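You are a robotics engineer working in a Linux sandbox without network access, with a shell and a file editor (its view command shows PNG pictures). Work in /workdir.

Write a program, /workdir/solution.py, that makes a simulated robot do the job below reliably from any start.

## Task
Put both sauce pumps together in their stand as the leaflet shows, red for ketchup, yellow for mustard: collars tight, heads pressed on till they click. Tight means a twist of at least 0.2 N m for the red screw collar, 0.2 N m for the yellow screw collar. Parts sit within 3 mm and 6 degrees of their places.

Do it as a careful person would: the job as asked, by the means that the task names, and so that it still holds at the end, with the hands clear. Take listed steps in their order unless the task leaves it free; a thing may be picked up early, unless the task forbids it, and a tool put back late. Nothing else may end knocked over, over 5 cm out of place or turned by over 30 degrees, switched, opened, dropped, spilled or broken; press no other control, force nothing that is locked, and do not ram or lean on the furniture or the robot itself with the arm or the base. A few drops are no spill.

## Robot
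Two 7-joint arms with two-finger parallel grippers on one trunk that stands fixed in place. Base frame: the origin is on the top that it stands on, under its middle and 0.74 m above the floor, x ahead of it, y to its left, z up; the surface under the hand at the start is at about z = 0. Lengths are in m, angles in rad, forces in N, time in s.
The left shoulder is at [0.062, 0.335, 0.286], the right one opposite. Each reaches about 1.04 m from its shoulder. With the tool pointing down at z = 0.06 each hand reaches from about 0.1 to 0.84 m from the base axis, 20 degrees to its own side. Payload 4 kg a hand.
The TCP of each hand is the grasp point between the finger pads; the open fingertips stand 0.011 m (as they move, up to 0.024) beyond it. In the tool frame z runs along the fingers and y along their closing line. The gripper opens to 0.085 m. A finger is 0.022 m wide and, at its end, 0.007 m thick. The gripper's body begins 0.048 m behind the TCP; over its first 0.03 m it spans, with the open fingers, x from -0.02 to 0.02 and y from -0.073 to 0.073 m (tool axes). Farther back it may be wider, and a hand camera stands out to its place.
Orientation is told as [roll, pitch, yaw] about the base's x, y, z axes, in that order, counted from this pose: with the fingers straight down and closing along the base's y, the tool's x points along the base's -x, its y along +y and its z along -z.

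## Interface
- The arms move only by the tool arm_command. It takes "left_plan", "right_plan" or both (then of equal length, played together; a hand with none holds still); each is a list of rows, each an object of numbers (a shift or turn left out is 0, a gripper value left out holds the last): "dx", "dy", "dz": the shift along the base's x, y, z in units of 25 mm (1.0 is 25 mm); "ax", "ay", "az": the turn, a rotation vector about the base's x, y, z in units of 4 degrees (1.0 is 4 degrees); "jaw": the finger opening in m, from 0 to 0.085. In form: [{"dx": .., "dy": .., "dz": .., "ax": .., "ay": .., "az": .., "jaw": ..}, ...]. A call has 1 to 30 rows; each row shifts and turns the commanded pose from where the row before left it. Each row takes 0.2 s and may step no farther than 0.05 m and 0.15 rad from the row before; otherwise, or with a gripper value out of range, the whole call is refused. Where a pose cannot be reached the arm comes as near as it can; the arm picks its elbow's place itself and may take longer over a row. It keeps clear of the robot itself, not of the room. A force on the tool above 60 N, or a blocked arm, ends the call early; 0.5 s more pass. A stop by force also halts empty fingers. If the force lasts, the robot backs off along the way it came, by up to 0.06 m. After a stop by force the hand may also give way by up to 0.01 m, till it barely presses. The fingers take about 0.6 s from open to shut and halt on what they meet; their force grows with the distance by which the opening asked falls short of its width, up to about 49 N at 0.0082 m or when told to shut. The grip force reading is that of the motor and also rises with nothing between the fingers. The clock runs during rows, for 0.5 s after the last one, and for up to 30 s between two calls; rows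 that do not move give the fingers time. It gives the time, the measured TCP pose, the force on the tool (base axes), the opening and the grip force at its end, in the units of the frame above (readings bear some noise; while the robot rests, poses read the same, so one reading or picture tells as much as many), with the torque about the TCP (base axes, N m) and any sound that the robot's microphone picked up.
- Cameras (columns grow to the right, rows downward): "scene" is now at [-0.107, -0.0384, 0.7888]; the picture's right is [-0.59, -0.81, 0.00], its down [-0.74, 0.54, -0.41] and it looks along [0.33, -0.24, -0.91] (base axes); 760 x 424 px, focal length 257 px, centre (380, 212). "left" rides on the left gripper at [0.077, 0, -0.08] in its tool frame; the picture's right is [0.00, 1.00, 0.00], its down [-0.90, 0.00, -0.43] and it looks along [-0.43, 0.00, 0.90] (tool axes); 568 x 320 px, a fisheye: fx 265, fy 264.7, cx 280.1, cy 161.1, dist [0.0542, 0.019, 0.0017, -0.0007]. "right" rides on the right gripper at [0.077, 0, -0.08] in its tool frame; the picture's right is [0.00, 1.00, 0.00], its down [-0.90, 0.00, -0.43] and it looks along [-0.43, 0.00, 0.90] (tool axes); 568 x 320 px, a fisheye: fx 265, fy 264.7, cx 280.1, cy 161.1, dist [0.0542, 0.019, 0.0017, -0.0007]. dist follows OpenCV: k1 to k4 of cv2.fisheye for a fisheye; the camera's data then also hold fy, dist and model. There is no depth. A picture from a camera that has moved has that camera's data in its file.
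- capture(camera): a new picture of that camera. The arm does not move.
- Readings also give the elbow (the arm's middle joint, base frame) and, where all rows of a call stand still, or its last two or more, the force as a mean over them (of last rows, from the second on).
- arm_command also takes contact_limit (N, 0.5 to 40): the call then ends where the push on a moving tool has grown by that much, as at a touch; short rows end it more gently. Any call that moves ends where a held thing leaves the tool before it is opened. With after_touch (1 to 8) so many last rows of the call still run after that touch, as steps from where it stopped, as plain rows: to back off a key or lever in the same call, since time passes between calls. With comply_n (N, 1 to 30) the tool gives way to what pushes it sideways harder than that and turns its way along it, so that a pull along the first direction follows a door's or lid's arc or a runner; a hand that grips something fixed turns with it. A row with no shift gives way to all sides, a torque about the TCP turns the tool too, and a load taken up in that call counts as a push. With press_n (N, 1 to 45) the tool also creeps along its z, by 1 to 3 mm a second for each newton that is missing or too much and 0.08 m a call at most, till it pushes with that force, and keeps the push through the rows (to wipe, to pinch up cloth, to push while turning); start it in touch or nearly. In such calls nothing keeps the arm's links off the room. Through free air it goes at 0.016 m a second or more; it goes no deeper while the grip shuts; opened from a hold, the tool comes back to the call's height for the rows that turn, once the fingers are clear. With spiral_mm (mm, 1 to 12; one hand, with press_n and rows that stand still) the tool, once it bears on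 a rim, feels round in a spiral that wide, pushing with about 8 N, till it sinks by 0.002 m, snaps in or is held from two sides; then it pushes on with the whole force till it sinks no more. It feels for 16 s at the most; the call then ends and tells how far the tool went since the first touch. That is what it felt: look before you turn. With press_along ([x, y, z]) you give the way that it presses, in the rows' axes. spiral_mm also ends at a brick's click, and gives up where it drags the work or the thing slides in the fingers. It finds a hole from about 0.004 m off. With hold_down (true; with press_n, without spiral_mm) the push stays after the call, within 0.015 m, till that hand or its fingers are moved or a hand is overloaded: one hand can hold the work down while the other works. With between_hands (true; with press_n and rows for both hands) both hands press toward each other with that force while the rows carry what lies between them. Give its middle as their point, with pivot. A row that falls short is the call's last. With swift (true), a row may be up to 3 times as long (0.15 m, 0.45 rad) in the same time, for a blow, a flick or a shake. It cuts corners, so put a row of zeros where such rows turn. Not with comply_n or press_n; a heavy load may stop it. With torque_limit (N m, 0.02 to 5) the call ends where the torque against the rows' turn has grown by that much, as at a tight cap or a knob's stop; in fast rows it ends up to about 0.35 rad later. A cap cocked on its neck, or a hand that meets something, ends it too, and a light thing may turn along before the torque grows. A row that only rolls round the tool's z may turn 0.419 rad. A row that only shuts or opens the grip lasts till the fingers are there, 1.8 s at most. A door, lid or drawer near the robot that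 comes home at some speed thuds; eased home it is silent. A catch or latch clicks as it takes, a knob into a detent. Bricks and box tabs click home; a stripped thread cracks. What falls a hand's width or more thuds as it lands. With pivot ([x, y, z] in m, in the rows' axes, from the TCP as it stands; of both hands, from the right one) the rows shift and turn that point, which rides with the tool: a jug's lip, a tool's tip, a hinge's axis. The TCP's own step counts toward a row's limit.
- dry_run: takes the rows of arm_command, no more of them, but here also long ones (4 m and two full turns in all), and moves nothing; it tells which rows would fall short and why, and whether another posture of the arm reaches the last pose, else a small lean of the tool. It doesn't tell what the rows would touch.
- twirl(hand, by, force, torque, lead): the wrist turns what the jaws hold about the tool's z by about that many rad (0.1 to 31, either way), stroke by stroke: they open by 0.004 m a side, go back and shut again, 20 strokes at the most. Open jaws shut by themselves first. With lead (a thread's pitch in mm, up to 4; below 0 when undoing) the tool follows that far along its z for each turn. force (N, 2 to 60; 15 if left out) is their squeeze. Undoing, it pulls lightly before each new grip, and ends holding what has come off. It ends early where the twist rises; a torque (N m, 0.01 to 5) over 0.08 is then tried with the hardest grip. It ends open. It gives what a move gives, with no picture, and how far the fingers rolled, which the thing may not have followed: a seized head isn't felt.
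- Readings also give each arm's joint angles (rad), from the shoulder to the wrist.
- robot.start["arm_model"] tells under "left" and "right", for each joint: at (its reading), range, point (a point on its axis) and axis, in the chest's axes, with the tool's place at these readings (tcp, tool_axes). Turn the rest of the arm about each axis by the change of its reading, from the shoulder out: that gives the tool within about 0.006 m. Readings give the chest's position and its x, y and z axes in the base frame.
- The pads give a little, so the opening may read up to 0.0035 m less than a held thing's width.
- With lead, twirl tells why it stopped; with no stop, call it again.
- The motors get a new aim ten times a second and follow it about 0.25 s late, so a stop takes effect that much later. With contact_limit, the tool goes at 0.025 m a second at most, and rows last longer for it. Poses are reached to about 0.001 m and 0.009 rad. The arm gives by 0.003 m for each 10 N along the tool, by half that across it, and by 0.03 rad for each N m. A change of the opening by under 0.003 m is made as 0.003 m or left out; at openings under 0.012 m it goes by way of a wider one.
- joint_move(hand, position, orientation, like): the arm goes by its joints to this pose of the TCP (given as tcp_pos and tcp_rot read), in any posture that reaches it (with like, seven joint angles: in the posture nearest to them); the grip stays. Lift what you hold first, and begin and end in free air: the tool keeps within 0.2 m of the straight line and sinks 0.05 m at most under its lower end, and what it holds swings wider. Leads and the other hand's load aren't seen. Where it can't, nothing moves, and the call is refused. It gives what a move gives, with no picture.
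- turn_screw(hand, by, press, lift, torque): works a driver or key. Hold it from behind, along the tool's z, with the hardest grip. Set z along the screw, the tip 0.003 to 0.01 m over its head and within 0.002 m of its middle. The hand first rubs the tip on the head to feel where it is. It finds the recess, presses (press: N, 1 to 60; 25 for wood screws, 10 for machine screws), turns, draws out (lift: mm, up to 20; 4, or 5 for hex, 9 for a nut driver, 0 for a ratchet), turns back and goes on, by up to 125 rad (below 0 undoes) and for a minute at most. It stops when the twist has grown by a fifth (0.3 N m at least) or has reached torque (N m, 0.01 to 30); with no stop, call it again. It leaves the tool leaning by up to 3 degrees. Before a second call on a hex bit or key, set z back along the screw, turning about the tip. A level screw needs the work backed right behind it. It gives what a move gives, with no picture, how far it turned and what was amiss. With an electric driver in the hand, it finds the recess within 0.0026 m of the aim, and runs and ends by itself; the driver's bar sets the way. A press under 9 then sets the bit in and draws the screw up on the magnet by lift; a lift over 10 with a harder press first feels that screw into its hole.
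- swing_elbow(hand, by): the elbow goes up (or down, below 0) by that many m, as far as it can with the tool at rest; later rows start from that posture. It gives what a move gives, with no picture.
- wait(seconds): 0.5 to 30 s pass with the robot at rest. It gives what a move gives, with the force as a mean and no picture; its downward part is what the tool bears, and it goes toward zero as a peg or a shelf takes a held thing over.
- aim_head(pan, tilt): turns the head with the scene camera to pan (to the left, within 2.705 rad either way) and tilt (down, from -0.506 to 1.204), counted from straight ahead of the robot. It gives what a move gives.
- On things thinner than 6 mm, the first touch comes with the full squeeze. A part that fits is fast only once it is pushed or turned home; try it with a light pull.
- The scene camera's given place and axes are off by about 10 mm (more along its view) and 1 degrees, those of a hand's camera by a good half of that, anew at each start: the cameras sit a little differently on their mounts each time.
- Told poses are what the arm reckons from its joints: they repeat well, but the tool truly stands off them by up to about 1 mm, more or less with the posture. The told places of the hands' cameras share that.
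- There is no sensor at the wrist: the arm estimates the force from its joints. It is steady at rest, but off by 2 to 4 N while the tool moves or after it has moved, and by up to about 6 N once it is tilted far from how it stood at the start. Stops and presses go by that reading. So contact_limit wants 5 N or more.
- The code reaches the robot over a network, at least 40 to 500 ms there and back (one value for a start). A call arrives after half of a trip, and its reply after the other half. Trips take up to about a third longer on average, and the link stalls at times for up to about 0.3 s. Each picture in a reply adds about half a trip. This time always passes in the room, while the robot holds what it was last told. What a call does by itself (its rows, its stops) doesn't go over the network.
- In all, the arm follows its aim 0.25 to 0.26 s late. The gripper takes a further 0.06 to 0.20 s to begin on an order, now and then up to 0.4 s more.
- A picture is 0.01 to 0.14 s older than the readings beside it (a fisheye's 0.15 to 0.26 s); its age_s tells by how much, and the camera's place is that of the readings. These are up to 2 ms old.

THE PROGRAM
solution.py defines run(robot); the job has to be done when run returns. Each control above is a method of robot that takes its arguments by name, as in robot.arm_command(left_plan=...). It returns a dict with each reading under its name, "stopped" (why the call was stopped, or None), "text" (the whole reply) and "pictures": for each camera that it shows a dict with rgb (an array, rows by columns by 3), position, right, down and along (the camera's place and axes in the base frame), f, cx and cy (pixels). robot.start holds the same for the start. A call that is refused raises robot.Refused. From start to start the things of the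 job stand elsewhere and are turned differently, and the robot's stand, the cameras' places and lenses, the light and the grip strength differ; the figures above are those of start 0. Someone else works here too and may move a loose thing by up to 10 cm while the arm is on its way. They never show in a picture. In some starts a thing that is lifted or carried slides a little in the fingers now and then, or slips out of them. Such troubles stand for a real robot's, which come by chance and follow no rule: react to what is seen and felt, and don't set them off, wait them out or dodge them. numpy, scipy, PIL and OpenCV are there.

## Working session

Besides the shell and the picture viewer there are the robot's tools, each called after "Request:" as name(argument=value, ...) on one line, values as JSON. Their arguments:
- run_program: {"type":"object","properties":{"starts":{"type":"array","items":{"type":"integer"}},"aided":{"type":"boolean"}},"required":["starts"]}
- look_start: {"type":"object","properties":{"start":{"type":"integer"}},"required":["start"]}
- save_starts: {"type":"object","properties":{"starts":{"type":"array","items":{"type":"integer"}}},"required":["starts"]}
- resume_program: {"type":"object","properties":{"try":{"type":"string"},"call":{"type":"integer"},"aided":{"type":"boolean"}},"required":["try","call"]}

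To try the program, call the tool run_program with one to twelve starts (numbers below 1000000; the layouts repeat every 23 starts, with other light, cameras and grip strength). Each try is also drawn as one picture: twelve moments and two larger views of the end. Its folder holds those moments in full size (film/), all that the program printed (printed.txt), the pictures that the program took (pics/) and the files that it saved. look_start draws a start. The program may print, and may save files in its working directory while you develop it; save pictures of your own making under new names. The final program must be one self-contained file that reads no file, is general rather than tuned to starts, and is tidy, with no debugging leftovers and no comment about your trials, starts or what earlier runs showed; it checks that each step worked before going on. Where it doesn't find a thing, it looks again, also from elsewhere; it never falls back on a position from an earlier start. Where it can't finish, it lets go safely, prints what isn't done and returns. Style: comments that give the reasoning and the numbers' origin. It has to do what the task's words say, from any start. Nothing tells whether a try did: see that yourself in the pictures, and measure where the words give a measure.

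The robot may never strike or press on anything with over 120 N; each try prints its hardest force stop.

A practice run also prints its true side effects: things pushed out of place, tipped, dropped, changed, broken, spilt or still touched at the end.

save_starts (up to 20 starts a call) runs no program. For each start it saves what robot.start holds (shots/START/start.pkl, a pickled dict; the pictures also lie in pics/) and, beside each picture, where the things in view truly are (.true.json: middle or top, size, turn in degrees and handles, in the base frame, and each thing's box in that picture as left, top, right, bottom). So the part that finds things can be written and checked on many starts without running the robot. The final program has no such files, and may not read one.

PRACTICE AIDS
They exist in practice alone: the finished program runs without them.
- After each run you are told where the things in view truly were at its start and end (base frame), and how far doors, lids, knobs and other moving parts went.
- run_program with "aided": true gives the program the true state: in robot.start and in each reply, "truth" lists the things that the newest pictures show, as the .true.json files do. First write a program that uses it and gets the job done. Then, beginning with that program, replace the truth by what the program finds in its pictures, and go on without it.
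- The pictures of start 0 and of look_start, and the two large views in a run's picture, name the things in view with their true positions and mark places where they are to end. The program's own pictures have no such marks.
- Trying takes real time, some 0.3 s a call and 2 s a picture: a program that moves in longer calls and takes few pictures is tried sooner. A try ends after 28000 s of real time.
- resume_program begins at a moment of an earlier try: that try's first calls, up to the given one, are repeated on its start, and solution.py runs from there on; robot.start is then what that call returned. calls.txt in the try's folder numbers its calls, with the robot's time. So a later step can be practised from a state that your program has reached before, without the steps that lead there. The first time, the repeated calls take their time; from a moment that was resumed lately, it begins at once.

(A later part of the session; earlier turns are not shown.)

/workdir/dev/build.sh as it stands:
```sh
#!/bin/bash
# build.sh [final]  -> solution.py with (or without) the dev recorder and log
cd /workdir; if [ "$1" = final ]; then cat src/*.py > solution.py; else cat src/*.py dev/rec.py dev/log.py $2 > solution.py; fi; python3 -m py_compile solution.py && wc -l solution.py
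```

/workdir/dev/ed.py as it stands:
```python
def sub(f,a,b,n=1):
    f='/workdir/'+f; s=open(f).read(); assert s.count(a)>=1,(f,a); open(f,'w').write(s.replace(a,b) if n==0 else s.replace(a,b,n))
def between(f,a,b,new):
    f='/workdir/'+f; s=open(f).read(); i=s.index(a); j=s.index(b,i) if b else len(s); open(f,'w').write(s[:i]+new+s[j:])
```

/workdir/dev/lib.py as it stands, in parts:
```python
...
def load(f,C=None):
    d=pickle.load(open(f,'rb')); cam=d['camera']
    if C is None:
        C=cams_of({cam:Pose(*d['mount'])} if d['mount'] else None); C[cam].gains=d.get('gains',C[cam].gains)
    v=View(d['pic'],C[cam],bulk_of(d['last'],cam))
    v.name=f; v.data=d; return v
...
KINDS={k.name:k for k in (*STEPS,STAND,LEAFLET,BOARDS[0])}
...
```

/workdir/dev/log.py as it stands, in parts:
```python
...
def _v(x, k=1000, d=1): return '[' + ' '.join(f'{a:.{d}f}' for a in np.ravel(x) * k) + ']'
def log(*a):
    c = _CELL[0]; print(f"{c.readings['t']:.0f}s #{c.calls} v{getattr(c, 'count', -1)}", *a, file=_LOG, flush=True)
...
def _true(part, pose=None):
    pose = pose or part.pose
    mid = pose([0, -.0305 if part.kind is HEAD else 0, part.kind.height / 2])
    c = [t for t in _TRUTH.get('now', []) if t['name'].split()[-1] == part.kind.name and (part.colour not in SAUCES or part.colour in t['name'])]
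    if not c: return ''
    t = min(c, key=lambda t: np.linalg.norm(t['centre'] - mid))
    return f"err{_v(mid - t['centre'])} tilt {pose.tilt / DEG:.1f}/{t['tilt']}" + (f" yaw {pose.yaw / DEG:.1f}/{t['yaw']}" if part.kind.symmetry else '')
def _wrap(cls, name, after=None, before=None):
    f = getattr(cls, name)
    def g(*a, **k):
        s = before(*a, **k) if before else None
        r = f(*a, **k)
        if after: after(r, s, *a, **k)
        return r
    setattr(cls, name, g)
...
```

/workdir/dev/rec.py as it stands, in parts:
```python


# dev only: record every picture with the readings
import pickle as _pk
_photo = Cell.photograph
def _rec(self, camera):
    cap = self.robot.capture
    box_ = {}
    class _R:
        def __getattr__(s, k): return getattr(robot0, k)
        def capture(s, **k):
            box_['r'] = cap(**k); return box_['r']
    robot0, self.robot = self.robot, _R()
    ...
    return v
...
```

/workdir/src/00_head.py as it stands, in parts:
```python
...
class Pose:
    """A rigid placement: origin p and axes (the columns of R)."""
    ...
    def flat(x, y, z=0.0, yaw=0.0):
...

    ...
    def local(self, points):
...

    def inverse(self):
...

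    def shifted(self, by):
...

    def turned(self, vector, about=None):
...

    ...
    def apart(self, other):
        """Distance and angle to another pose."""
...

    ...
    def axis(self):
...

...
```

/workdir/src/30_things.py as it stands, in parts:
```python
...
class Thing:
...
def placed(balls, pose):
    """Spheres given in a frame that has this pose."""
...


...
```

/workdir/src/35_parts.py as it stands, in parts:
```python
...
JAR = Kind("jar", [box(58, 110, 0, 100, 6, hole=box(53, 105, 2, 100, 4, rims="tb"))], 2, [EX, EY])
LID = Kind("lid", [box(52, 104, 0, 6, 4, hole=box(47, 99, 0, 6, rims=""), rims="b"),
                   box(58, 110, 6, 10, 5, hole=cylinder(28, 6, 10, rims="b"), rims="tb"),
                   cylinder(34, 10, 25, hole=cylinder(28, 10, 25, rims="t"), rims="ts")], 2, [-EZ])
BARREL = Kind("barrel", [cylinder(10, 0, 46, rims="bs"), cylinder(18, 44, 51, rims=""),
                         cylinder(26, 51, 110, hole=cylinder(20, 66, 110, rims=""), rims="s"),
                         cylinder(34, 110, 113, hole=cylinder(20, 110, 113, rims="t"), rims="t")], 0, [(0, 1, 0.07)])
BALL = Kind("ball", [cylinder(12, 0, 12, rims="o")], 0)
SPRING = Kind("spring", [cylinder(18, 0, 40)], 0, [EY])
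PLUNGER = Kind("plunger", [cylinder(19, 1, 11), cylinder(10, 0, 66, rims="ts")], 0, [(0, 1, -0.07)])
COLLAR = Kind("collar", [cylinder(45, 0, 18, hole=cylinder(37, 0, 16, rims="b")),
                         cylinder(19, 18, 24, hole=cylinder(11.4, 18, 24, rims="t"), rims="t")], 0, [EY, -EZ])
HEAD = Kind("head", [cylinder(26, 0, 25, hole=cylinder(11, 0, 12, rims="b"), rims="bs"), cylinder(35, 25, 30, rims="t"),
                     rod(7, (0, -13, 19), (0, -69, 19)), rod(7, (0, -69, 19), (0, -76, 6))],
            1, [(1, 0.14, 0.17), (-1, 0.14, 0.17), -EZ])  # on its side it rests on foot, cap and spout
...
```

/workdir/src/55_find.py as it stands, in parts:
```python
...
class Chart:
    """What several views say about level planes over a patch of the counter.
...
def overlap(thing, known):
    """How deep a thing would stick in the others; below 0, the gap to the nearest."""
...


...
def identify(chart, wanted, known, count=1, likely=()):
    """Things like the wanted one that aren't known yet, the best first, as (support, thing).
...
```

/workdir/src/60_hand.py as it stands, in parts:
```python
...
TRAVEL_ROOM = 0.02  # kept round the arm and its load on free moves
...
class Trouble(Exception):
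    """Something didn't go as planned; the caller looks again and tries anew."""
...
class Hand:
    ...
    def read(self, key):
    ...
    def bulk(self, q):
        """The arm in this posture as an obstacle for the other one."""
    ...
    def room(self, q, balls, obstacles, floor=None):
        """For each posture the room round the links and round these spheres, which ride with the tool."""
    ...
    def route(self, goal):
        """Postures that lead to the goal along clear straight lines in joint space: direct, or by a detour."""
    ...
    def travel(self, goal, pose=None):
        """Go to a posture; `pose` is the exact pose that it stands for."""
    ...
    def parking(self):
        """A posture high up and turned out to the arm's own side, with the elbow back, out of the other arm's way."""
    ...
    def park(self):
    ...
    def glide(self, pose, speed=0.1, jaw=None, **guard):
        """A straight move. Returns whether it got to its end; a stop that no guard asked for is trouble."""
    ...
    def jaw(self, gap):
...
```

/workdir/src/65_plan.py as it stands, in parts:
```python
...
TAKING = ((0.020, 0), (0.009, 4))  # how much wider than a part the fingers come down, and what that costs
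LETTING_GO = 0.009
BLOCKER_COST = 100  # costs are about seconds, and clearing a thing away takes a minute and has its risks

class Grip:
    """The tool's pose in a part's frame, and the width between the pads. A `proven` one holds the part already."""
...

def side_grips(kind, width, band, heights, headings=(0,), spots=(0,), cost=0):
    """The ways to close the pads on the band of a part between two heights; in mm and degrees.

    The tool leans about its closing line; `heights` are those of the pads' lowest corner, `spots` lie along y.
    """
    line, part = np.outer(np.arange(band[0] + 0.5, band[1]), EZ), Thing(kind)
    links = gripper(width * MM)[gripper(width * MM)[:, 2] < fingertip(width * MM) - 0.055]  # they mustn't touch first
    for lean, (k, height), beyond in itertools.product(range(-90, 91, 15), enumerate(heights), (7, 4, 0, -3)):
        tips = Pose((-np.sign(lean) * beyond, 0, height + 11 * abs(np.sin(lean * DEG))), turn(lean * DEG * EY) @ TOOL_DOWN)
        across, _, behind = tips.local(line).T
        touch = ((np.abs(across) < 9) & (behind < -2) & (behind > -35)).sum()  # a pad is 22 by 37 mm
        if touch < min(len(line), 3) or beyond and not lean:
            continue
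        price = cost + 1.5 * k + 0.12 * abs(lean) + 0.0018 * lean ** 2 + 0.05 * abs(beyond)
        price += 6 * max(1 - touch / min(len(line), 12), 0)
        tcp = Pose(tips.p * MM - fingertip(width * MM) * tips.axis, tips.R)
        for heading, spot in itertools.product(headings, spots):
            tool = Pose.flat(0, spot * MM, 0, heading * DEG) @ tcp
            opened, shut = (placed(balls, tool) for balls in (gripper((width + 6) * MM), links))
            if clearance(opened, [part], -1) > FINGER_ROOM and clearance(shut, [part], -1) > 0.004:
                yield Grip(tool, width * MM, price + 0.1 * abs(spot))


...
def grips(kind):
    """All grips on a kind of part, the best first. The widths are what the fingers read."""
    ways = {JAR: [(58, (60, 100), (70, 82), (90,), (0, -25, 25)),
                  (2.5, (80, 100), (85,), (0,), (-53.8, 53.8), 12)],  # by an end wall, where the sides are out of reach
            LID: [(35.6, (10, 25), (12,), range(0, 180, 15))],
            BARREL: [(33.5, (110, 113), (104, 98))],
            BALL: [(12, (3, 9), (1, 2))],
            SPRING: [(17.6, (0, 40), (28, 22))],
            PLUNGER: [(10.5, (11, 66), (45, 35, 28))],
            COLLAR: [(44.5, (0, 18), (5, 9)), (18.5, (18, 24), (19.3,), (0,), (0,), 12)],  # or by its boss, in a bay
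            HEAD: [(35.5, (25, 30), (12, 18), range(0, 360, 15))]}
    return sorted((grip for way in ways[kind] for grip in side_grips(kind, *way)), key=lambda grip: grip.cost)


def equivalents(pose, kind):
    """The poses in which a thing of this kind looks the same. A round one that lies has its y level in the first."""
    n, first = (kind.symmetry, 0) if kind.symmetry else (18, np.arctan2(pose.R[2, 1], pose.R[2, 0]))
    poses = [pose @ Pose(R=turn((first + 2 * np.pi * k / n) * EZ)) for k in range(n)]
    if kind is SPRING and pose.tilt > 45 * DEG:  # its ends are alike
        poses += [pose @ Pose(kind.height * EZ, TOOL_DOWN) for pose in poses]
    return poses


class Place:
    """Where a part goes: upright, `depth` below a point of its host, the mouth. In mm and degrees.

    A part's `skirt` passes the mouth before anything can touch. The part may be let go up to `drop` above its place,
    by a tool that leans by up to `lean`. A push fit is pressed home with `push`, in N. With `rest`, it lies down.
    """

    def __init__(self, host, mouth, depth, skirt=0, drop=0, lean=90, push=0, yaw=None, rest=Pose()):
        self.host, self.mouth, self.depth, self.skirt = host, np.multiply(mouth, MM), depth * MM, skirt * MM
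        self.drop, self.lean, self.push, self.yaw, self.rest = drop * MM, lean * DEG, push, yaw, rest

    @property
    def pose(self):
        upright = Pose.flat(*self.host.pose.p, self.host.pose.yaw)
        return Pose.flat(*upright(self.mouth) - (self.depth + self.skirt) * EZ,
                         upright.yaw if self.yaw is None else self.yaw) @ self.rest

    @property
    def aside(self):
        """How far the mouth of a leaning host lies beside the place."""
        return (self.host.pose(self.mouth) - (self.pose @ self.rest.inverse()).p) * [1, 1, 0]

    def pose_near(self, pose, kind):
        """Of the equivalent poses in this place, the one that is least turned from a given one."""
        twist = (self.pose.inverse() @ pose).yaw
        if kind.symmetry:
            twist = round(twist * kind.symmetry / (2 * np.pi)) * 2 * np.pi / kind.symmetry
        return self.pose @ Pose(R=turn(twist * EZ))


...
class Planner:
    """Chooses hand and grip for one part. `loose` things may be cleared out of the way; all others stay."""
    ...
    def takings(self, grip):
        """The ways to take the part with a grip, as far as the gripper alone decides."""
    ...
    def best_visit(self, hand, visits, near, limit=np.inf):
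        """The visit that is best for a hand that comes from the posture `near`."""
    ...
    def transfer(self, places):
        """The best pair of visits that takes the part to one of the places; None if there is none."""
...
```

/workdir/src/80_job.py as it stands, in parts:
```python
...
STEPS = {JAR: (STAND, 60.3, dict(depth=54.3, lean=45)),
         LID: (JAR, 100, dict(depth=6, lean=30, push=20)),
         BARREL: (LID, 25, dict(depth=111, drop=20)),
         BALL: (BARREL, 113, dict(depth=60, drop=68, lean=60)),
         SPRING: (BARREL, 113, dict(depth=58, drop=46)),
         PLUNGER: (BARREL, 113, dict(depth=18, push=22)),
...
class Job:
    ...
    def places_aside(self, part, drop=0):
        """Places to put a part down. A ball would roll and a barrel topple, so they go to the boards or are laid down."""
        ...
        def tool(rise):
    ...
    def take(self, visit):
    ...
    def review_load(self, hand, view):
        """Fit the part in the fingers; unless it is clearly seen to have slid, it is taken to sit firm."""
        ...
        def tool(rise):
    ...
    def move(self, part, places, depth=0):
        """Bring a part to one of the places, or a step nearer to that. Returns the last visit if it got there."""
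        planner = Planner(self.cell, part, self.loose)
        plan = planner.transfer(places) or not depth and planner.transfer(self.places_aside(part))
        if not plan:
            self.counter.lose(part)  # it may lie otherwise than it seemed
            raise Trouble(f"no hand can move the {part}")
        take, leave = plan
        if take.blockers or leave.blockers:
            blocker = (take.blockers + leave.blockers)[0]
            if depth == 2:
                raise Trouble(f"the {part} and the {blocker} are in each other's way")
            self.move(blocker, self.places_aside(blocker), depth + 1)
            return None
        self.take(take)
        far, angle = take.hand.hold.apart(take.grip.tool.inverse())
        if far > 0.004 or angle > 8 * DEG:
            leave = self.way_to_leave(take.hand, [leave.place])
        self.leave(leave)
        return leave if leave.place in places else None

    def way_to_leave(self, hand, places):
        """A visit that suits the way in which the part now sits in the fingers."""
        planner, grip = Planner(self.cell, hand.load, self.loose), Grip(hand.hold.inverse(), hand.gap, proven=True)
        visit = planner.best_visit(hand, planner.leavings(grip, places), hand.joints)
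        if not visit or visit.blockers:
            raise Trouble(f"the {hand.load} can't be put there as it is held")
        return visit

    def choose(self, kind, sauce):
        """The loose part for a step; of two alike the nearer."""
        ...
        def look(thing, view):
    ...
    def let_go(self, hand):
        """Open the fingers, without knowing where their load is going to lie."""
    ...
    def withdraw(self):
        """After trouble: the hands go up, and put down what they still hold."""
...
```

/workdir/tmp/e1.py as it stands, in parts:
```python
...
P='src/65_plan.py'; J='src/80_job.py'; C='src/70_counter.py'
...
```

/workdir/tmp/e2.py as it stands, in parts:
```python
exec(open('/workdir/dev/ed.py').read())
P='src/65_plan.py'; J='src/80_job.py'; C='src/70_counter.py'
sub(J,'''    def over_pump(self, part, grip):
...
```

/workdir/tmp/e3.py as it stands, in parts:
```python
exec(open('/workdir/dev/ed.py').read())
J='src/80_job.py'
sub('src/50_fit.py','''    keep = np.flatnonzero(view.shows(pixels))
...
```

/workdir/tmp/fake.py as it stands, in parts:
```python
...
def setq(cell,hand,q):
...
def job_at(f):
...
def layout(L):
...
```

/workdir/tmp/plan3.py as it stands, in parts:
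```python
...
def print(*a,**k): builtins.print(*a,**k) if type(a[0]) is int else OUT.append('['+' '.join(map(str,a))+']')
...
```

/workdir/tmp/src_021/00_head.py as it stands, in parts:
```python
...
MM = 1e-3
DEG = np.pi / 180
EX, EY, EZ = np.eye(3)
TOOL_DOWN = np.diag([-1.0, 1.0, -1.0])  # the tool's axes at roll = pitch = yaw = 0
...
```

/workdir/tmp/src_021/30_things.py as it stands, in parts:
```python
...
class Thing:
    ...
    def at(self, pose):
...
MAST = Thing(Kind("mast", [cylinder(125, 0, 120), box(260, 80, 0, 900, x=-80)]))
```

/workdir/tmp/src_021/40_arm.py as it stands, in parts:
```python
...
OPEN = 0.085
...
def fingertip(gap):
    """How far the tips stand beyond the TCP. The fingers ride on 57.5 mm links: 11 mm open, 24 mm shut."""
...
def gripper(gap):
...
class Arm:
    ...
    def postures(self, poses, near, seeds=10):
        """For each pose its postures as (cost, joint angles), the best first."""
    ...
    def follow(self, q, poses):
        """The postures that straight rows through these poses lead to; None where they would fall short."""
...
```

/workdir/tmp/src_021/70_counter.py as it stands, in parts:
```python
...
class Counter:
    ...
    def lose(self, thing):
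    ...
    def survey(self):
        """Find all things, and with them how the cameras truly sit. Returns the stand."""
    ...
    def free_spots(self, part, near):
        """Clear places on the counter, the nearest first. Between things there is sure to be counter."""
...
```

```bash
cd /workdir; cat > tmp/e.py <<'E'
exec(open('dev/ed.py').read())
f='src/65_plan.py'
sub(f,'''def side_grips(kind, width, band, heights, headings=(0,), spots=(0,), cost=0):''','''def side_grips(kind, width, band, heights, headings=(0,), spots=(0,), cost=0, upended=False):''')
sub(f,'''    line, part = np.outer(np.arange(band[0] + 0.5, band[1]), EZ), Thing(kind)
''','''    part = Thing(kind, Pose(kind.height * EZ, TOOL_DOWN) if upended else Pose())
    line = np.outer(np.arange(band[0] + 0.5, band[1]), EZ)
''')
sub(f,'yield Grip(tool, width * MM, price','yield Grip(part.pose.inverse() @ tool, width * MM, price')
between(f,'    ways = {JAR','\n\ndef equivalents','''    ways = {JAR: [dict(width=58, band=(60, 100), heights=(70, 82), headings=(90,), spots=(0, -25, 25)),
                  dict(width=2.5, band=(80, 100), heights=(85,), spots=(-53.8, 53.8), cost=12)],  # by an end wall
            LID: [dict(width=35.6, band=(10, 25), heights=(12,), headings=range(0, 180, 15)),
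                  dict(width=58, band=(15, 19), heights=(10,), headings=(90,), spots=(0, -25, 25), upended=True)],
            BARREL: [dict(width=33.5, band=(110, 113), heights=(104, 98))],
            BALL: [dict(width=12, band=(3, 9), heights=(1, 2))],
            SPRING: [dict(width=17.6, band=(0, 40), heights=(28, 22))],
            PLUNGER: [dict(width=10.5, band=(11, 66), heights=(45, 35, 28, 13))],
            COLLAR: [dict(width=44.5, band=(0, 18), heights=(5, 9)),
                     dict(width=18.5, band=(18, 24), heights=(19.3,), cost=12),  # by its boss, in a bay
                     dict(width=44.5, band=(6, 24), heights=(12,), upended=True)],
            HEAD: [dict(width=35.5, band=(25, 30), heights=(12, 18), headings=range(0, 360, 15)),
                   dict(width=26.3, band=(0, 14), heights=(-10,), headings=(0, 180)),  # below its spout, when it lies
                   dict(width=26.3, band=(5, 30), heights=(18,), headings=range(0, 360, 30), upended=True)]}
    return sorted((grip for way in ways[kind] for grip in side_grips(kind, **way)), key=lambda grip: grip.cost)
''')
sub(f,'''class Place:''','''def takeovers(part, tool, width):
    """The grips with which a second hand can take a part over from this tool, and then stand it on its foot.

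    Yields each with the second tool's pose relative to the first.
    """
    def swept(pose, width):
        balls = np.vstack([gripper(width), gripper(width + TAKING[0][0])])
        return np.vstack([placed(balls, pose.shifted(-back * pose.axis)) for back in (0, 0.02, 0.05)])

    first = swept(tool, width)
    for grip in (grip for grip in grips(part.kind) if grip.cost < 8 and grip.tool.axis[2] < -0.8):
        for other in (pose @ grip.tool for pose in equivalents(part.pose, part.kind)):
            second = swept(other, grip.width)
            if (cdist(first[:, :3], second[:, :3]) - first[:, 3:] - second[:, 3]).min() > HANDS_APART:
                yield grip, tool.inverse() @ other


class Place:''')
sub(f,'''BLOCKER_COST = 100''','''HANDS_APART = 0.007  # the least room between the two grippers on one part
MEETING, WAITING = (0.5, 0, 0.42), 0.18  # where they meet, clear above all things, and from how far back they come
BLOCKER_COST = 100''')
s=open(f).read()
s+='''
    def first_half(self):
        """The best visit that takes the part so that the other hand can take it over; None if there is none."""
        visits = [visit for grip in grips(self.part.kind) for takings in [self.takings(grip)]
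                  for visit in sorted(takings, key=lambda visit: visit.cost)[:4]]
        for visit in sorted(visits, key=lambda visit: visit.cost + 0.3 * visit.grip.cost):
            takes = [take for hand in self.cell.hands if (take := self.best_visit(hand, [visit], hand.joints))]
            if takes and any(takeovers(self.part, visit.tool, visit.grip.width)):
                return min(takes, key=lambda take: take.cost + take.seconds)
        return None

    def meeting(self, giver):
        """How the other hand takes the load over: its grip, its pose relative to the giver, and the two postures."""
        taker, side = giver.other, np.sign(giver.arm.shoulder[1])

        def faces(pose, way):
            return way * pose.axis[1] > 0.5 and pose.axis[2] < 0.1 and pose.axis[0] > -0.2

        def drawn_back(hand, q):
            return hand.arm.follow(q, [hand.arm.pose(q) @ Pose(-WAITING * EZ)])

        for grip, offset in itertools.islice(takeovers(self.part.at(giver.pose @ giver.hold), giver.pose, giver.gap), 6):
            poses = [Pose(MEETING, R) for R in Rotation.from_quat(self.cell.rng.normal(size=(3000, 4))).as_matrix()]
            poses = [pose for pose in poses if faces(pose, -side) and faces(pose @ offset, side)][:50]
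            found = zip(giver.arm.postures(poses, giver.joints, 6),
                        taker.arm.postures([pose @ offset for pose in poses], taker.joints, 6))
            pairs = sorted(((a[0], b[0]) for a, b in found if a and b), key=lambda pair: pair[0][0] + pair[1][0])
            for (_, q), (_, q_taker) in pairs:
                leaving, coming = drawn_back(giver, q), drawn_back(taker, q_taker)
                if leaving is not None and coming is not None and all(
                        hand.room(path[-1:], gripper(OPEN), [MAST, hand.other.bulk(other)])[0] > TRAVEL_ROOM
                        for hand, path, other in ((giver, leaving, q_taker), (taker, coming, q))):
                    return grip, offset, q, coming[-1]
        raise Trouble(f"the hands can't meet to pass the {self.part}")
'''
open(f,'w').write(s)
f='src/80_job.py'
between(f,'        if not plan:\n            self.counter.lose(part)','    def way_to_leave','''        take, leave = plan or (planner.first_half(), None)
        if not take:
            self.counter.lose(part)  # it may lie otherwise than it seemed
            raise Trouble(f"no hand can move the {part}")
        if blockers := take.blockers + (leave.blockers if leave else []):
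            if depth == 2:
                raise Trouble(f"the {part} and the {blockers[0]} are in each other's way")
            self.move(blockers[0], self.places_aside(blockers[0]), depth + 1)
            return None
        self.take(take)
        far, angle = take.hand.hold.apart(take.grip.tool.inverse())
        if not leave:
            self.hand_over(take.hand)
            leave = self.way_to_leave(take.hand.other, self.places_aside(part))
        elif far > 0.004 or angle > 8 * DEG:
            leave = self.way_to_leave(take.hand, [leave.place])
        self.leave(leave)
        return leave if leave.place in places else None

    def hand_over(self, giver):
        """Pass the load to the other hand in the air. That rights a part which lies so that no one grip can."""
        taker, part = giver.other, giver.load
        grip, offset, posture, waiting = Planner(self.cell, part, self.loose).meeting(giver)
        giver.travel(posture)
        planned = giver.hold
        self.review_load(giver, giver.look())  # it may have swung on being turned over
        far, angle = planned.apart(giver.hold)
        if far > 0.004 or angle > 8 * DEG:
            raise Trouble(f"the {part} has shifted in the fingers")
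        goal = giver.pose @ giver.hold @ planned.inverse() @ offset
        taker.jaw(grip.width + TAKING[0][0])
        taker.travel(waiting, goal @ Pose(-WAITING * EZ))
        leaving = taker
        try:
            taker.glide(goal @ Pose(-0.05 * EZ))
            if taker.glide(goal, 0.015, contact_limit=8):
                taker.jaw(0)
            if abs(taker.gap - grip.width) > 0.003:
                raise Trouble(f"the other hand did not get hold of the {part}")
            giver.load, leaving = None, giver
            taker.load, taker.hold, taker.width = part, grip.tool.inverse(), taker.gap
        finally:
            leaving.jaw(leaving.gap + TAKING[0][0] * (leaving is giver or leaving.gap < grip.width + 0.003))
            leaving.glide(leaving.aim @ Pose(-WAITING * EZ), 0.06)
        giver.park()
        self.review_load(taker, taker.look())

''')
E
python tmp/e.py; cat > tmp/ho.py <<'E'
exec(open('/workdir/tmp/fake.py').read())
CASES=[(138,134,'red collar'),(138,255,'yellow head'),(138,265,'yellow head'),(139,82,'red head'),(141,127,'red plunger'),(141,183,'yellow head'),(143,138,'red collar'),(143,246,'yellow head'),(145,112,'red plunger'),(145,175,'yellow head'),(153,137,'red plunger'),(153,193,'yellow head'),(155,179,'red head'),(159,301,'red head'),(138,205,'red lid')]
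for i in eval(sys.argv[1]):
    run,k,name=CASES[i]; r=f'/workdir/runs/021_start{run}'; col,kind=name.split(); kind=KINDS[kind]
    job,v=job_at(f'{r}/v{k:03d}.pkl'); vs=[load(f'{r}/v{j:03d}.pkl') for j in range(k-3,k+1)]
    known=job.cell.things=[t for t in job.cell.things if str(t)!=name]
    c=np.array([t for v in vs for t in v.data['truth'] if t['name'].split()[-1]==kind.name and col in t['name']][0]['centre'])
    s,part=identify(Chart(vs,c-.2,c+.2,[MAST,*known]),Thing(kind,None,col),known)[0]; known.append(part)
    for n,t in enumerate(known):
        if t.kind in STEPS and t is not part and np.abs(job.stand.pose.local(t.pose.p))[:2].max()<.06: job.pumps['red'][n]=t
    t0=time.time(); P=Planner(job.cell,part,job.loose); out=f'{i} {run} {name} {s:.2f} tilt {part.pose.tilt/DEG:.0f}'
    plan=P.transfer(job.places_aside(part)); out+=f' aside {plan and [round(np.arccos(-v.tool.axis[2])/DEG) for v in plan]} {time.time()-t0:.0f}s'
    t0=time.time(); take=P.first_half()
    if not take: print(out,'NO TAKE',f'{time.time()-t0:.0f}s',flush=True); continue
    h=take.hand; out+=f' take {h.name} lean {np.arccos(-take.tool.axis[2])/DEG:.0f} w{take.grip.width*1000:.0f} c{take.cost:.0f} g{take.grip.cost:.0f} {[str(b) for b in take.blockers]} {time.time()-t0:.0f}s'
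    setq(job.cell,h.other,h.other.parking()); h.other.parked=True; setq(job.cell,h,take.posture); job.cell.readings[h.name+'_finger_gap']=np.float64(take.grip.width)
    known.remove(part); h.load,h.hold=part,take.tool.inverse()@part.pose
    t0=time.time()
    try:
        grip,off,q,w=Planner(job.cell,part,job.loose).meeting(h); out+=f' meet g{grip.cost:.0f} angle {np.arccos(off.axis[2])/DEG:.0f} dist {np.linalg.norm(off.p)*1000:.0f} {time.time()-t0:.0f}s'
        out+=f' legs {len(h.route(q))}'; setq(job.cell,h,q); out+=f' {len(h.other.route(w))}'
    except Trouble as e: out+=f' {e}'
    print(out,flush=True)
E
dev/par.sh tmp/ho.py "range(15)"
```

```text
0 138 red collar 0.83 tilt 180 aside None 0s take right lean 0 w44 c0 g1 [] 0s meet g1 angle 180 dist 38 0s legs 2 2
/workdir/tmp/ho.py:20: RuntimeWarning: invalid value encountered in arccos
  grip,off,q,w=Planner(job.cell,part,job.loose).meeting(h); out+=f' meet g{grip.cost:.0f} angle {np.arccos(off.axis[2])/DEG:.0f} dist {np.linalg.norm(off.p)*1000:.0f} {time.time()-t0:.0f}s'
1 138 yellow head 0.79 tilt 80 aside [29, 60] 1s take right lean 9 w36 c0 g21 [] 1s meet g2 angle 75 dist 20 0s legs 1 1
2 138 yellow head 0.75 tilt 180 aside None 1s take right lean 0 w26 c0 g1 [] 0s meet g0 angle 180 dist 48 2s legs 2 2
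3 139 red head 0.17 tilt 77 aside None 1s NO TAKE 1s
4 141 red plunger 0.70 tilt 94 aside None 1s NO TAKE 1s
5 141 yellow head 0.86 tilt 180 aside None 0s take right lean 0 w26 c0 g1 [] 1s meet g0 angle nan dist 48 3s legs 1 2
6 143 red collar 0.90 tilt 180 aside None 0s take right lean 0 w44 c0 g1 [] 0s meet g1 angle 180 dist 38 0s legs 3 2
7 143 yellow head 0.89 tilt 180 aside None 0s take right lean 0 w26 c0 g1 [] 0s meet g0 angle 180 dist 48 1s legs 2 2
8 145 red plunger 0.76 tilt 94 aside None 1s NO TAKE 1s
9 145 yellow head 0.82 tilt 80 aside [36, 45] 2s take left lean 10 w26 c0 g19 [] 5s meet g8 angle 105 dist 46 1s legs 2 2
10 153 red plunger 0.76 tilt 94 aside None 0s NO TAKE 0s
11 153 yellow head 0.83 tilt 180 aside None 0s take right lean 0 w26 c3 g1 [] 0s meet g0 angle 180 dist 48 1s legs 3 2
12 155 red head 0.86 tilt 180 aside None 0s take right lean 15 w26 c1 g4 [] 1s meet g0 angle 165 dist 50 0s legs 2 2
13 159 red head 0.82 tilt 80 aside [36, 45] 2s take right lean 10 w26 c0 g19 [] 6s meet g8 angle 105 dist 46 1s legs 2 1
14 138 red lid 0.81 tilt 180 aside None 0s take left lean 0 w58 c0 g0 [] 0s meet g1 angle 180 dist 40 0s legs 1 2
```

```bash
cd /workdir; cat > tmp/ho2.py <<'E'
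exec(open('/workdir/tmp/fake.py').read())
job=layout(0); part=Thing(PLUNGER,Pose.flat(.45,.15,0,.3)@PLUNGER.rests[1],'red'); job.cell.things=[job.stand,part]; P=Planner(job.cell,part,[part])
print(part.pose.p,part.pose.axis)
for g in grips(PLUNGER):
    T=P.takings(g)
    if T:
        v=min(T,key=lambda v:v.cost); print(f'g{g.cost:.0f} rel lean {np.arccos(-g.tool.axis[2])/DEG:.0f}',g.tool(EZ*fingertip(g.width))/MM,f'world {np.arccos(-v.tool.axis[2])/DEG:.0f} c{v.cost:.0f}',len(T),[(round(a.cost),b.p.round(3)) for a,b in itertools.islice(takeovers(part,v.tool,g.width),1)])
job,v=job_at('/workdir/runs/021_start139/v082.pkl'); r='/workdir/runs/021_start139'; vs=[load(f'{r}/v{j:03d}.pkl') for j in range(79,83)]; known=job.cell.things
c=np.array([.637,.004,.012])
for s,t in identify(Chart(vs,c-.2,c+.2,[MAST,*known]),Thing(HEAD,None,'red'),known): print(s,t.middle,t.pose.tilt)
print([ (str(t),t.middle) for t in known if np.linalg.norm(t.middle-c)<.1])
E
python tmp/ho2.py; grep -n "TROUBLE\|INJ\| take \|gather" runs/021_start139/log.txt | sed -n 1,22p | cut -c1-150
```

```text
[0.44  0.181 0.01 ] [ 0.295 -0.953 -0.07 ]
g9 rel lean 30 [-3.   0.  40.5] world 64 c11 2 []
g10 rel lean 30 [-3.   0.  33.5] world 64 c11 2 []
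g12 rel lean 30 [-3.   0.  18.5] world 64 c11 2 []
g13 rel lean 45 [-3.     0.    52.778] world 49 c7 2 []
g15 rel lean 45 [ 0.     0.    20.778] world 49 c7 2 [(5, array([-0.045,  0.   , -0.003]))]
g15 rel lean 45 [-3.     0.    42.778] world 49 c7 2 []
g16 rel lean 45 [-3.     0.    35.778] world 49 c7 2 []
g17 rel lean 60 [ 0.     0.    54.526] world 34 c3 2 []
g17 rel lean 60 [ 0.     0.    54.526] world 34 c3 2 []
g18 rel lean 45 [-3.     0.    20.778] world 49 c7 2 [(2, array([-0.045,  0.   , -0.003]))]
g18 rel lean 60 [ 0.     0.    44.526] world 34 c3 2 []
g18 rel lean 60 [ 0.     0.    44.526] world 34 c3 2 []
g20 rel lean 60 [ 0.     0.    37.526] world 34 c3 2 []
g20 rel lean 60 [ 0.     0.    37.526] world 34 c3 2 []
g21 rel lean 60 [ 0.     0.    22.526] world 34 c3 2 [(2, array([-0.046,  0.   ,  0.006]))]
g21 rel lean 60 [ 0.     0.    22.526] world 34 c3 2 [(2, array([0.046, 0.   , 0.006]))]
g24 rel lean 75 [ 4.     0.    23.625] world 19 c1 2 [(2, array([-0.047,  0.   ,  0.015]))]
g24 rel lean 75 [-4.     0.    23.625] world 19 c1 2 [(2, array([0.047, 0.   , 0.015]))]
g26 rel lean 90 [ 4.  0. 56.] world 4 c0 2 []
g26 rel lean 90 [-4.  0. 56.] world 4 c0 2 []
g27 rel lean 90 [ 4.  0. 46.] world 4 c0 2 []
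g27 rel lean 90 [-4.  0. 46.] world 4 c0 2 []
g29 rel lean 90 [ 4.  0. 39.] world 4 c0 2 []
g29 rel lean 90 [-4.  0. 39.] world 4 c0 2 []
g30 rel lean 90 [ 4.  0. 24.] world 4 c0 2 [(0, array([-0.046,  0.   ,  0.021]))]
g30 rel lean 90 [-4.  0. 24.] world 4 c0 2 [(0, array([ 0.046, -0.   ,  0.021]))]
0.1691510106246918 [ 0.608 -0.05   0.018] 1.3497251314264584
0.020927519385641358 [ 0.634 -0.054  0.011] 1.4040014230067175
[('yellow plunger', array([0.591, 0.075, 0.033])), ('spring', array([ 0.727, -0.026,  0.02 ])), ('barrel', array([ 0.573, -0.023,  0.016]))]
1:79s #54 v15 gather 20 wanted; lost spring spring
2:184s #93 v27 gather 2 wanted; lost spring | spring [301 232 20] 0
3:203s #105 v31 gather 1 wanted; lost | spring [727 -26 20] 0
6:204s #106 v31 INJECT plan [np.str_('head'), np.str_('collar'), np.str_('barrel')]
7:204s #106 v31  take barrel left [511 -62 62] lean 0 cost 0 grip 0 open 54
11:235s #119 v34 INJECT drop barrel 40
12:236s #120 v34 TROUBLE the barrel slipped out of the fingers
14:255s #134 v38 gather 1 wanted; lost | barrel [511 -61 63] 0
15:255s #134 v38  take jar right [841 -235 50] lean 30 cost 3 grip 8 open 78
29:335s #181 v46  take jar right [121 139 50] lean 0 cost 4 grip 2 open 78
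44:406s #224 v54  take red lid right [725 -134 13] lean 15 cost 1 grip 4 open 56
59:472s #268 v62  take yellow lid right [200 299 13] lean 15 cost 1 grip 4 open 56
74:541s #310 v70  take barrel right [511 -61 63] lean 0 cost 0 grip 0 open 54
76:546s #313 v71 TROUBLE the barrel is not where it was
78:564s #325 v75 gather 1 wanted; lost | barrel [573 -23 16] 86
79:564s #325 v75  take red head right [645 3 15] lean 15 cost 2 grip 3 open 56
83:594s #338 v78 INJECT drop red head 35
84:596s #339 v78 TROUBLE the red head slipped out of the fingers
86:616s #353 v82 gather 1 wanted; lost red head
87:642s #367 v86 gather 1 wanted; lost red head
88:642s #367 v86  take barrel left [573 -23 16] lean 11 cost 3 grip 19 open 54
90:651s #371 v87 TROUBLE the barrel is not where it was
```

```bash
cd /workdir; cat > tmp/ho2.py <<'E'
exec(open('/workdir/tmp/fake.py').read())
for run,k,c in ((145,112,(.768,-.254,.008)),(141,127,(.367,.147,.008))):
    r=f'/workdir/runs/021_start{run}'; job,v=job_at(f'{r}/v{k:03d}.pkl'); vs=[load(f'{r}/v{j:03d}.pkl') for j in range(k-3,k+1)]; known=job.cell.things; c=np.array(c)
    s,part=identify(Chart(vs,c-.2,c+.2,[MAST,*known]),Thing(PLUNGER,None,'red'),known)[0]; known.append(part); P=Planner(job.cell,part,job.loose)
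    print(part.pose.p,part.pose.axis,[(str(t),overlap(part,[t])) for t in known if t is not part and overlap(part,[t])>-.04])
    for g in grips(PLUNGER):
        T=P.takings(g)
        if T:
            v=min(T,key=lambda v:v.cost); print(f'g{g.cost:.0f} rel lean {np.arccos(-g.tool.axis[2])/DEG:.0f}',g.tool(EZ*fingertip(g.width))/MM,f'world {np.arccos(-v.tool.axis[2])/DEG:.0f} c{v.cost:.0f}',len(T),[(round(a.cost),b.p.round(3)) for a,b in itertools.islice(takeovers(part,v.tool,g.width),1)],[bool(P.best_visit(h,T,h.joints)) for h in job.cell.hands])
E
python tmp/ho2.py
```

```text
[ 0.761 -0.287  0.01 ] [ 0.207  0.976 -0.07 ] []
g26 rel lean 90 [ 4.  0. 56.] world 4 c0 2 [] [False, False]
g26 rel lean 90 [-4.  0. 56.] world 4 c0 2 [] [False, False]
g27 rel lean 90 [ 4.  0. 46.] world 4 c0 2 [] [False, False]
g27 rel lean 90 [-4.  0. 46.] world 4 c0 2 [] [False, False]
g29 rel lean 90 [ 4.  0. 39.] world 4 c0 2 [] [False, False]
g29 rel lean 90 [-4.  0. 39.] world 4 c0 2 [] [False, False]
g30 rel lean 90 [ 4.  0. 24.] world 4 c0 2 [(0, array([-0.046,  0.   ,  0.021]))] [False, False]
g30 rel lean 90 [-4.  0. 24.] world 4 c0 2 [(0, array([0.046, 0.   , 0.021]))] [False, False]
[0.372 0.114 0.01 ] [-0.143  0.987 -0.07 ] [('stand', np.float64(-0.0013116841212595914)), ('yellow plunger', np.float64(-0.0154200990217221)), ('jar', np.float64(-0.014137874410088102))]
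g13 rel lean 45 [-3.     0.    52.778] world 49 c10 2 [] [False, False]
g17 rel lean 60 [ 0.     0.    54.526] world 34 c8 2 [] [False, False]
g17 rel lean 60 [ 0.     0.    54.526] world 34 c8 2 [] [False, False]
```

```bash
cd /workdir; for f in runs/01[789]_*/log.txt runs/021_*/log.txt; do awk -v f=$f '/INJECT drop/{inj=NR} / take /{n++; tk=$0} / taken/{st="lifted"} / take /{st="taking"} / leave /{st="leaving"} /slipped|left the tool/{ if (NR-inj>2) print f, "take#" n, st, substr($0,1,110)}' $f; done | grep -v "STOP" | sed 's/runs\///; s/\/log.txt//'; echo; grep -h "load " runs/01[89]_*/log.txt runs/021_*/log.txt | awk '{gsub(/[][]/," "); a=sqrt($7*$7+$8*$8+$9*$9); if (a>3) c++; n++} END{print c, n}'
```

```text
017_start72 take#14 leaving 1117s #667 v138 TROUBLE the red plunger slipped out of the fingers
018_start101 take#4 leaving 433s #219 v49 TROUBLE the jar slipped out of the fingers
018_start101 take#4 leaving 434s #220 v49 TROUBLE the left arm was stopped: stopped in row 1 (right hand): the held thing left the tool; t
018_start101 take#6 taking 549s #287 v64 TROUBLE the red lid slipped out of the fingers
018_start114 take#8 taking 839s #387 v73 TROUBLE the red lid slipped out of the fingers
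019_start119 take#3 taking 353s #195 v42 TROUBLE the red lid slipped out of the fingers
019_start123 take#16 leaving 1284s #652 v138 TROUBLE the spring slipped out of the fingers
019_start126 take#1 taking 216s #97 v26 TROUBLE the jar slipped out of the fingers
019_start135 take#5 taking 680s #390 v71 TROUBLE the red lid slipped out of the fingers
019_start135 take#14 taking 1185s #730 v137 TROUBLE the spring slipped out of the fingers
021_start138 take#18 leaving 1308s #785 v156 TROUBLE the right arm was stopped: stopped (right hand): the held thing left the tool; the com
021_start138 take#18 leaving 1315s #787 v156 TROUBLE the red collar slipped out of the fingers
021_start138 take#21 leaving 1949s #1165 v261 TROUBLE the yellow head slipped out of the fingers
021_start147 take#2 leaving 244s #134 v38 TROUBLE the barrel slipped out of the fingers
021_start147 take#16 taking 678s #331 v83 TROUBLE the red lid slipped out of the fingers
021_start150 take#6 taking 317s #168 v44 TROUBLE the right arm was stopped: stopped in row 2 (right hand): the held thing left the tool; 
021_start150 take#11 taking 403s #221 v55 TROUBLE the right arm was stopped: stopped in row 2 (right hand): the held thing left the tool; 
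021_start157 take#1 taking 290s #152 v42 TROUBLE the jar slipped out of the fingers

46 1569
```

```bash
cd /workdir; cat > dev/flip.py <<'E'


# dev only: turn parts over by a hand-over or a drop, then have the program right them
def _upend(job, part, rest):
    global grips
    all_grips = grips
    take = Planner(job.cell, part, job.loose).transfer(job.places_aside(part))[0]
    if take.blockers: raise Trouble('blocked')
    job.take(take)
    hand = take.hand
    if rest is None:
        hand.glide(hand.aim.shifted(-0.08 * EZ)); hand.glide(hand.aim.turned(hand.aim.R[:, 1] * -0.5)); job.let_go(hand); hand.glide(hand.aim.shifted(0.1 * EZ))
        return
    def fake(kind):
        out = []
        for g in all_grips(kind):
            if g.tool.axis[2] > 0.9:
                class T(Pose):
                    @property
                    def axis(s): return -s.R[:, 2]
                out.append(Grip(T(g.tool.p, g.tool.R), g.width, g.cost))
        return out
    grips = fake
    try: job.hand_over(hand)
    finally: grips = all_grips
    places = [Place(Thing(part.kind, Pose.flat(*spot, yaw * DEG)), (0, 0, 0), 0, rest=rest) for spot in job.counter.free_spots(part, job.stand.pose.p) for yaw in range(0, 360, 90)]
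    job.leave(job.way_to_leave(hand.other, places))
    job.counter.lose(part)


def run(robot):
    job = Job(robot)
    job.stand = job.counter.survey()
    for kind, sauce, rest in ((HEAD, 'red', HEAD.rests[3]), (COLLAR, 'red', COLLAR.rests[2]), (HEAD, 'yellow', None), (PLUNGER, 'red', None), (LID, 'yellow', LID.rests[1]), (COLLAR, 'yellow', None)):
        log('=====', kind.name, sauce)
        try:
            job.withdraw()
            _upend(job, job.choose(kind, sauce), rest)
        except Trouble: pass
        for k in range(4):
            job.cell.setbacks, job.doubted = k, {}
            try:
                job.withdraw()
                part = job.choose(kind, sauce)
                log('STATE', part, _v(part.middle), _true(part))
                if part.pose.tilt < 0.3: break
                job.move(part, job.places_aside(part), 1)
                job.counter.lose(part)
            except Trouble: pass
    job.withdraw()
E
cat >> dev/log.py <<'E'
_wrap(Job, 'hand_over', lambda r, s, self, g: log('  handed over', _v(g.other.gap)), lambda self, g: log(' hand_over', g.load, 'from', g.name))
E
dev/build.sh dev dev/flip.py
```

```text
2542 solution.py
```

Request:
run_program(starts=[2,4,6,11], aided=true)

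```text
start 2: the program ran to its end; ended at 2296 s after 1211 calls; force stops 0; side effects: sauce head red on the floor; sauce head yellow on the floor; picture: runs/022_start2/film.png
truly, at the start (base frame, m): sauce jar middle [0.756, -0.398, 0.05], turned -91.0 degrees; red jar lid middle [0.675, -0.035, 0.013], turned 133.0 degrees; pump barrel middle [0.677, -0.29, 0.067], turned -163.0 degrees; pump spring middle [0.79, -0.069, 0.02], turned 166.0 degrees; red plunger middle [0.912, -0.273, 0.033], turned -106.0 degrees; sauce jar middle [0.112, 0.165, 0.05], turned 46.0 degrees; yellow jar lid middle [0.32, 0.289, 0.013], turned -60.0 degrees; pump barrel middle [0.172, 0.274, 0.057], turned 176.0 degrees; valve ball middle [0.373, 0.04, 0.027], turned 138.0 degrees; pump spring middle [0.162, 0.04, 0.02], turned -8.0 degrees; yellow plunger middle [0.508, 0.119, 0.033], turned -95.0 degrees; red screw collar middle [0.75, -0.143, 0.012], turned -11.0 degrees; red pump head middle [0.381, -0.184, 0.015], turned 53.0 degrees; yellow screw collar middle [0.576, 0.032, 0.012], turned -176.0 degrees; yellow pump head middle [0.461, 0.188, 0.015], turned 30.0 degrees; drying board middle [0.315, 0.05, 0.02], turned 138.0 degrees
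truly, at the end (base frame, m): sauce jar middle [0.756, -0.398, 0.05], turned -91.0 degrees; red jar lid middle [0.675, -0.035, 0.013], turned 133.0 degrees; pump barrel middle [0.677, -0.29, 0.067], turned -163.0 degrees; valve ball middle [0.624, -0.176, 0.027], turned 135.0 degrees; pump spring middle [0.79, -0.069, 0.02], turned 166.0 degrees; red plunger middle [0.46, -0.241, 0.033], turned -176.0 degrees; sauce jar middle [0.112, 0.165, 0.05], turned 46.0 degrees; yellow jar lid middle [0.58, -0.42, 0.013], turned -90.0 degrees; pump barrel middle [0.172, 0.274, 0.057], turned 176.0 degrees; pump spring middle [0.162, 0.04, 0.02], turned -8.0 degrees; yellow plunger middle [0.508, 0.119, 0.033], turned -95.0 degrees; red screw collar middle [0.4, -0.18, 0.012], turned -129.0 degrees; yellow screw collar middle [0.601, -0.017, 0.012], turned -175.0 degrees; yellow pump head middle [1.194, 0.653, -0.728], turned 143.0 degrees; leaflet middle [0.26, -0.276, 0.133], turned 134.0 degrees

start 4: the program ran to its end; ended at 965 s after 542 calls; force stops 0; side effects: none; picture: runs/022_start4/film.png
truly, at the start (base frame, m): sauce jar middle [0.888, -0.403, 0.05], turned -25.0 degrees; red jar lid middle [0.831, -0.227, 0.013], turned 54.0 degrees; pump barrel middle [0.734, -0.024, 0.057], turned -115.0 degrees; valve ball middle [0.568, -0.214, 0.027], turned 145.0 degrees; pump spring middle [0.662, -0.251, 0.03], turned 86.0 degrees; red plunger middle [0.599, 0.064, 0.033], turned 83.0 degrees; sauce jar middle [0.071, 0.127, 0.05], turned -67.0 degrees; yellow jar lid middle [0.3, 0.327, 0.013], turned 152.0 degrees; pump barrel middle [0.169, 0.002, 0.057], turned -94.0 degrees; valve ball middle [0.329, 0.074, 0.027], turned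 137.0 degrees; pump spring middle [0.335, -0.103, 0.02], turned 54.0 degrees; yellow plunger middle [0.385, 0.17, 0.033], turned 16.0 degrees; red screw collar middle [0.718, -0.41, 0.012], turned 122.0 degrees; red pump head middle [0.704, -0.106, 0.015], turned 16.0 degrees; yellow screw collar middle [0.383, 0.253, 0.012], turned 36.0 degrees; yellow pump head middle [0.473, 0.152, 0.015], turned -76.0 degrees
truly, at the end (base frame, m): sauce jar middle [0.888, -0.403, 0.05], turned -25.0 degrees; red jar lid middle [0.831, -0.227, 0.013], turned 54.0 degrees; pump barrel middle [0.734, -0.024, 0.057], turned -115.0 degrees; valve ball middle [0.568, -0.214, 0.027], turned 145.0 degrees; pump spring middle [0.662, -0.251, 0.03], turned 86.0 degrees; red plunger middle [0.519, 0.099, 0.033], turned 69.0 degrees; sauce jar middle [0.071, 0.127, 0.05], turned -67.0 degrees; yellow jar lid middle [0.6, 0.021, 0.013], turned 90.0 degrees; pump barrel middle [0.169, 0.002, 0.057], turned -94.0 degrees; valve ball middle [0.329, 0.074, 0.027], turned 137.0 degrees; pump spring middle [0.335, -0.103, 0.02], turned 54.0 degrees; yellow plunger middle [0.385, 0.17, 0.033], turned 16.0 degrees; red screw collar middle [0.799, -0.456, 0.012], turned 122.0 degrees; red pump head middle [0.664, -0.139, 0.015], turned 168.0 degrees; yellow screw collar middle [0.399, -0.16, 0.012], turned 131.0 degrees; yellow pump head middle [0.65, -0.48, 0.015], turned 93.0 degrees

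start 6: the program ran to its end; ended at 1925 s after 969 calls; force stops 0; side effects: sauce head yellow on the floor; picture: runs/022_start6/film.png
truly, at the start (base frame, m): sauce jar middle [0.751, -0.443, 0.05], turned 23.0 degrees; red jar lid middle [0.854, -0.2, 0.013], turned -117.0 degrees; pump barrel middle [0.556, 0.084, 0.057], turned 80.0 degrees; valve ball middle [0.609, -0.243, 0.027], turned 138.0 degrees; pump spring middle [0.69, -0.155, 0.02], turned 10.0 degrees; red plunger middle [0.795, -0.285, 0.033], turned -48.0 degrees; sauce jar middle [0.111, 0.138, 0.05], turned 127.0 degrees; yellow jar lid middle [0.423, 0.11, 0.013], turned -137.0 degrees; pump barrel middle [0.311, 0.056, 0.067], turned 108.0 degrees; valve ball middle [0.357, 0.013, 0.027], turned 137.0 degrees; pump spring middle [0.224, 0.119, 0.02], turned -158.0 degrees; yellow plunger middle [0.177, 0.006, 0.033], turned 98.0 degrees; red screw collar middle [0.658, -0.043, 0.012], turned 144.0 degrees; red pump head middle [0.395, -0.167, 0.015], turned -5.0 degrees; yellow screw collar middle [0.369, 0.236, 0.012], turned 45.0 degrees; yellow pump head middle [0.489, 0.2, 0.015], turned 58.0 degrees
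truly, at the end (base frame, m): sauce jar middle [0.751, -0.443, 0.05], turned 23.0 degrees; red jar lid middle [0.854, -0.2, 0.013], turned -117.0 degrees; pump barrel middle [0.556, 0.084, 0.057], turned 80.0 degrees; valve ball middle [0.609, -0.243, 0.027], turned 138.0 degrees; pump spring middle [0.69, -0.155, 0.02], turned 10.0 degrees; red plunger middle [0.36, -0.12, 0.033], turned -1.0 degrees; sauce jar middle [0.111, 0.138, 0.05], turned 127.0 degrees; yellow jar lid middle [0.42, 0.14, 0.013], turned -90.0 degrees; pump barrel middle [0.311, 0.056, 0.067], turned 108.0 degrees; valve ball middle [0.357, 0.013, 0.027], turned 137.0 degrees; pump spring middle [0.224, 0.119, 0.02], turned -158.0 degrees; yellow plunger middle [0.177, 0.006, 0.033], turned 98.0 degrees; red screw collar middle [0.62, 0.02, 0.012], turned -34.0 degrees; red pump head middle [0.419, -0.458, 0.015], turned -136.0 degrees; yellow screw collar middle [0.421, -0.201, 0.012], turned 54.0 degrees; yellow pump head middle [1.191, 1.04, -0.728], turned 110.0 degrees

start 11: the program ran to its end; ended at 1630 s after 768 calls; force stops 0; side effects: none; picture: runs/022_start11/film.png
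truly, at the start (base frame, m): sauce jar middle [0.758, -0.38, 0.05], turned -87.0 degrees; red jar lid middle [0.922, -0.232, 0.013], turned -152.0 degrees; pump barrel middle [0.612, -0.147, 0.057], turned 110.0 degrees; valve ball middle [0.566, -0.212, 0.027], turned 140.0 degrees; pump spring middle [0.639, -0.196, 0.02], turned 160.0 degrees; red plunger middle [0.7, -0.104, 0.033], turned 10.0 degrees; sauce jar middle [0.111, 0.155, 0.05], turned 148.0 degrees; yellow jar lid middle [0.316, 0.312, 0.013], turned -44.0 degrees; pump barrel middle [0.439, -0.2, 0.057], turned -34.0 degrees; valve ball middle [0.312, 0.015, 0.027], turned 118.0 degrees; pump spring middle [0.374, 0.122, 0.02], turned 19.0 degrees; yellow plunger middle [0.533, 0.107, 0.033], turned 152.0 degrees; red screw collar middle [0.808, -0.118, 0.012], turned 80.0 degrees; red pump head middle [0.642, -0.055, 0.015], turned 169.0 degrees; yellow screw collar middle [0.572, 0.062, 0.012], turned -104.0 degrees; yellow pump head middle [0.478, 0.176, 0.015], turned -142.0 degrees
truly, at the end (base frame, m): sauce jar middle [0.758, -0.38, 0.05], turned -87.0 degrees; red jar lid middle [0.922, -0.232, 0.013], turned -152.0 degrees; pump barrel middle [0.612, -0.147, 0.057], turned 110.0 degrees; valve ball middle [0.566, -0.212, 0.027], turned 140.0 degrees; pump spring middle [0.639, -0.196, 0.02], turned 160.0 degrees; red plunger middle [0.734, -0.019, 0.008], turned -25.0 degrees; sauce jar middle [0.111, 0.155, 0.05], turned 148.0 degrees; yellow jar lid middle [0.262, 0.261, 0.013], turned 45.0 degrees; pump barrel middle [0.439, -0.2, 0.057], turned -34.0 degrees; valve ball middle [0.312, 0.015, 0.027], turned 118.0 degrees; pump spring middle [0.373, 0.122, 0.02], turned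 20.0 degrees; yellow plunger middle [0.533, 0.107, 0.033], turned 152.0 degrees; red screw collar middle [0.38, -0.141, 0.012], turned 58.0 degrees; red pump head middle [0.489, -0.441, 0.015], turned -90.0 degrees; yellow screw collar middle [0.641, 0.1, 0.012], turned -24.0 degrees; yellow pump head middle [0.389, 0.146, 0.012], turned 164.0 degrees
```

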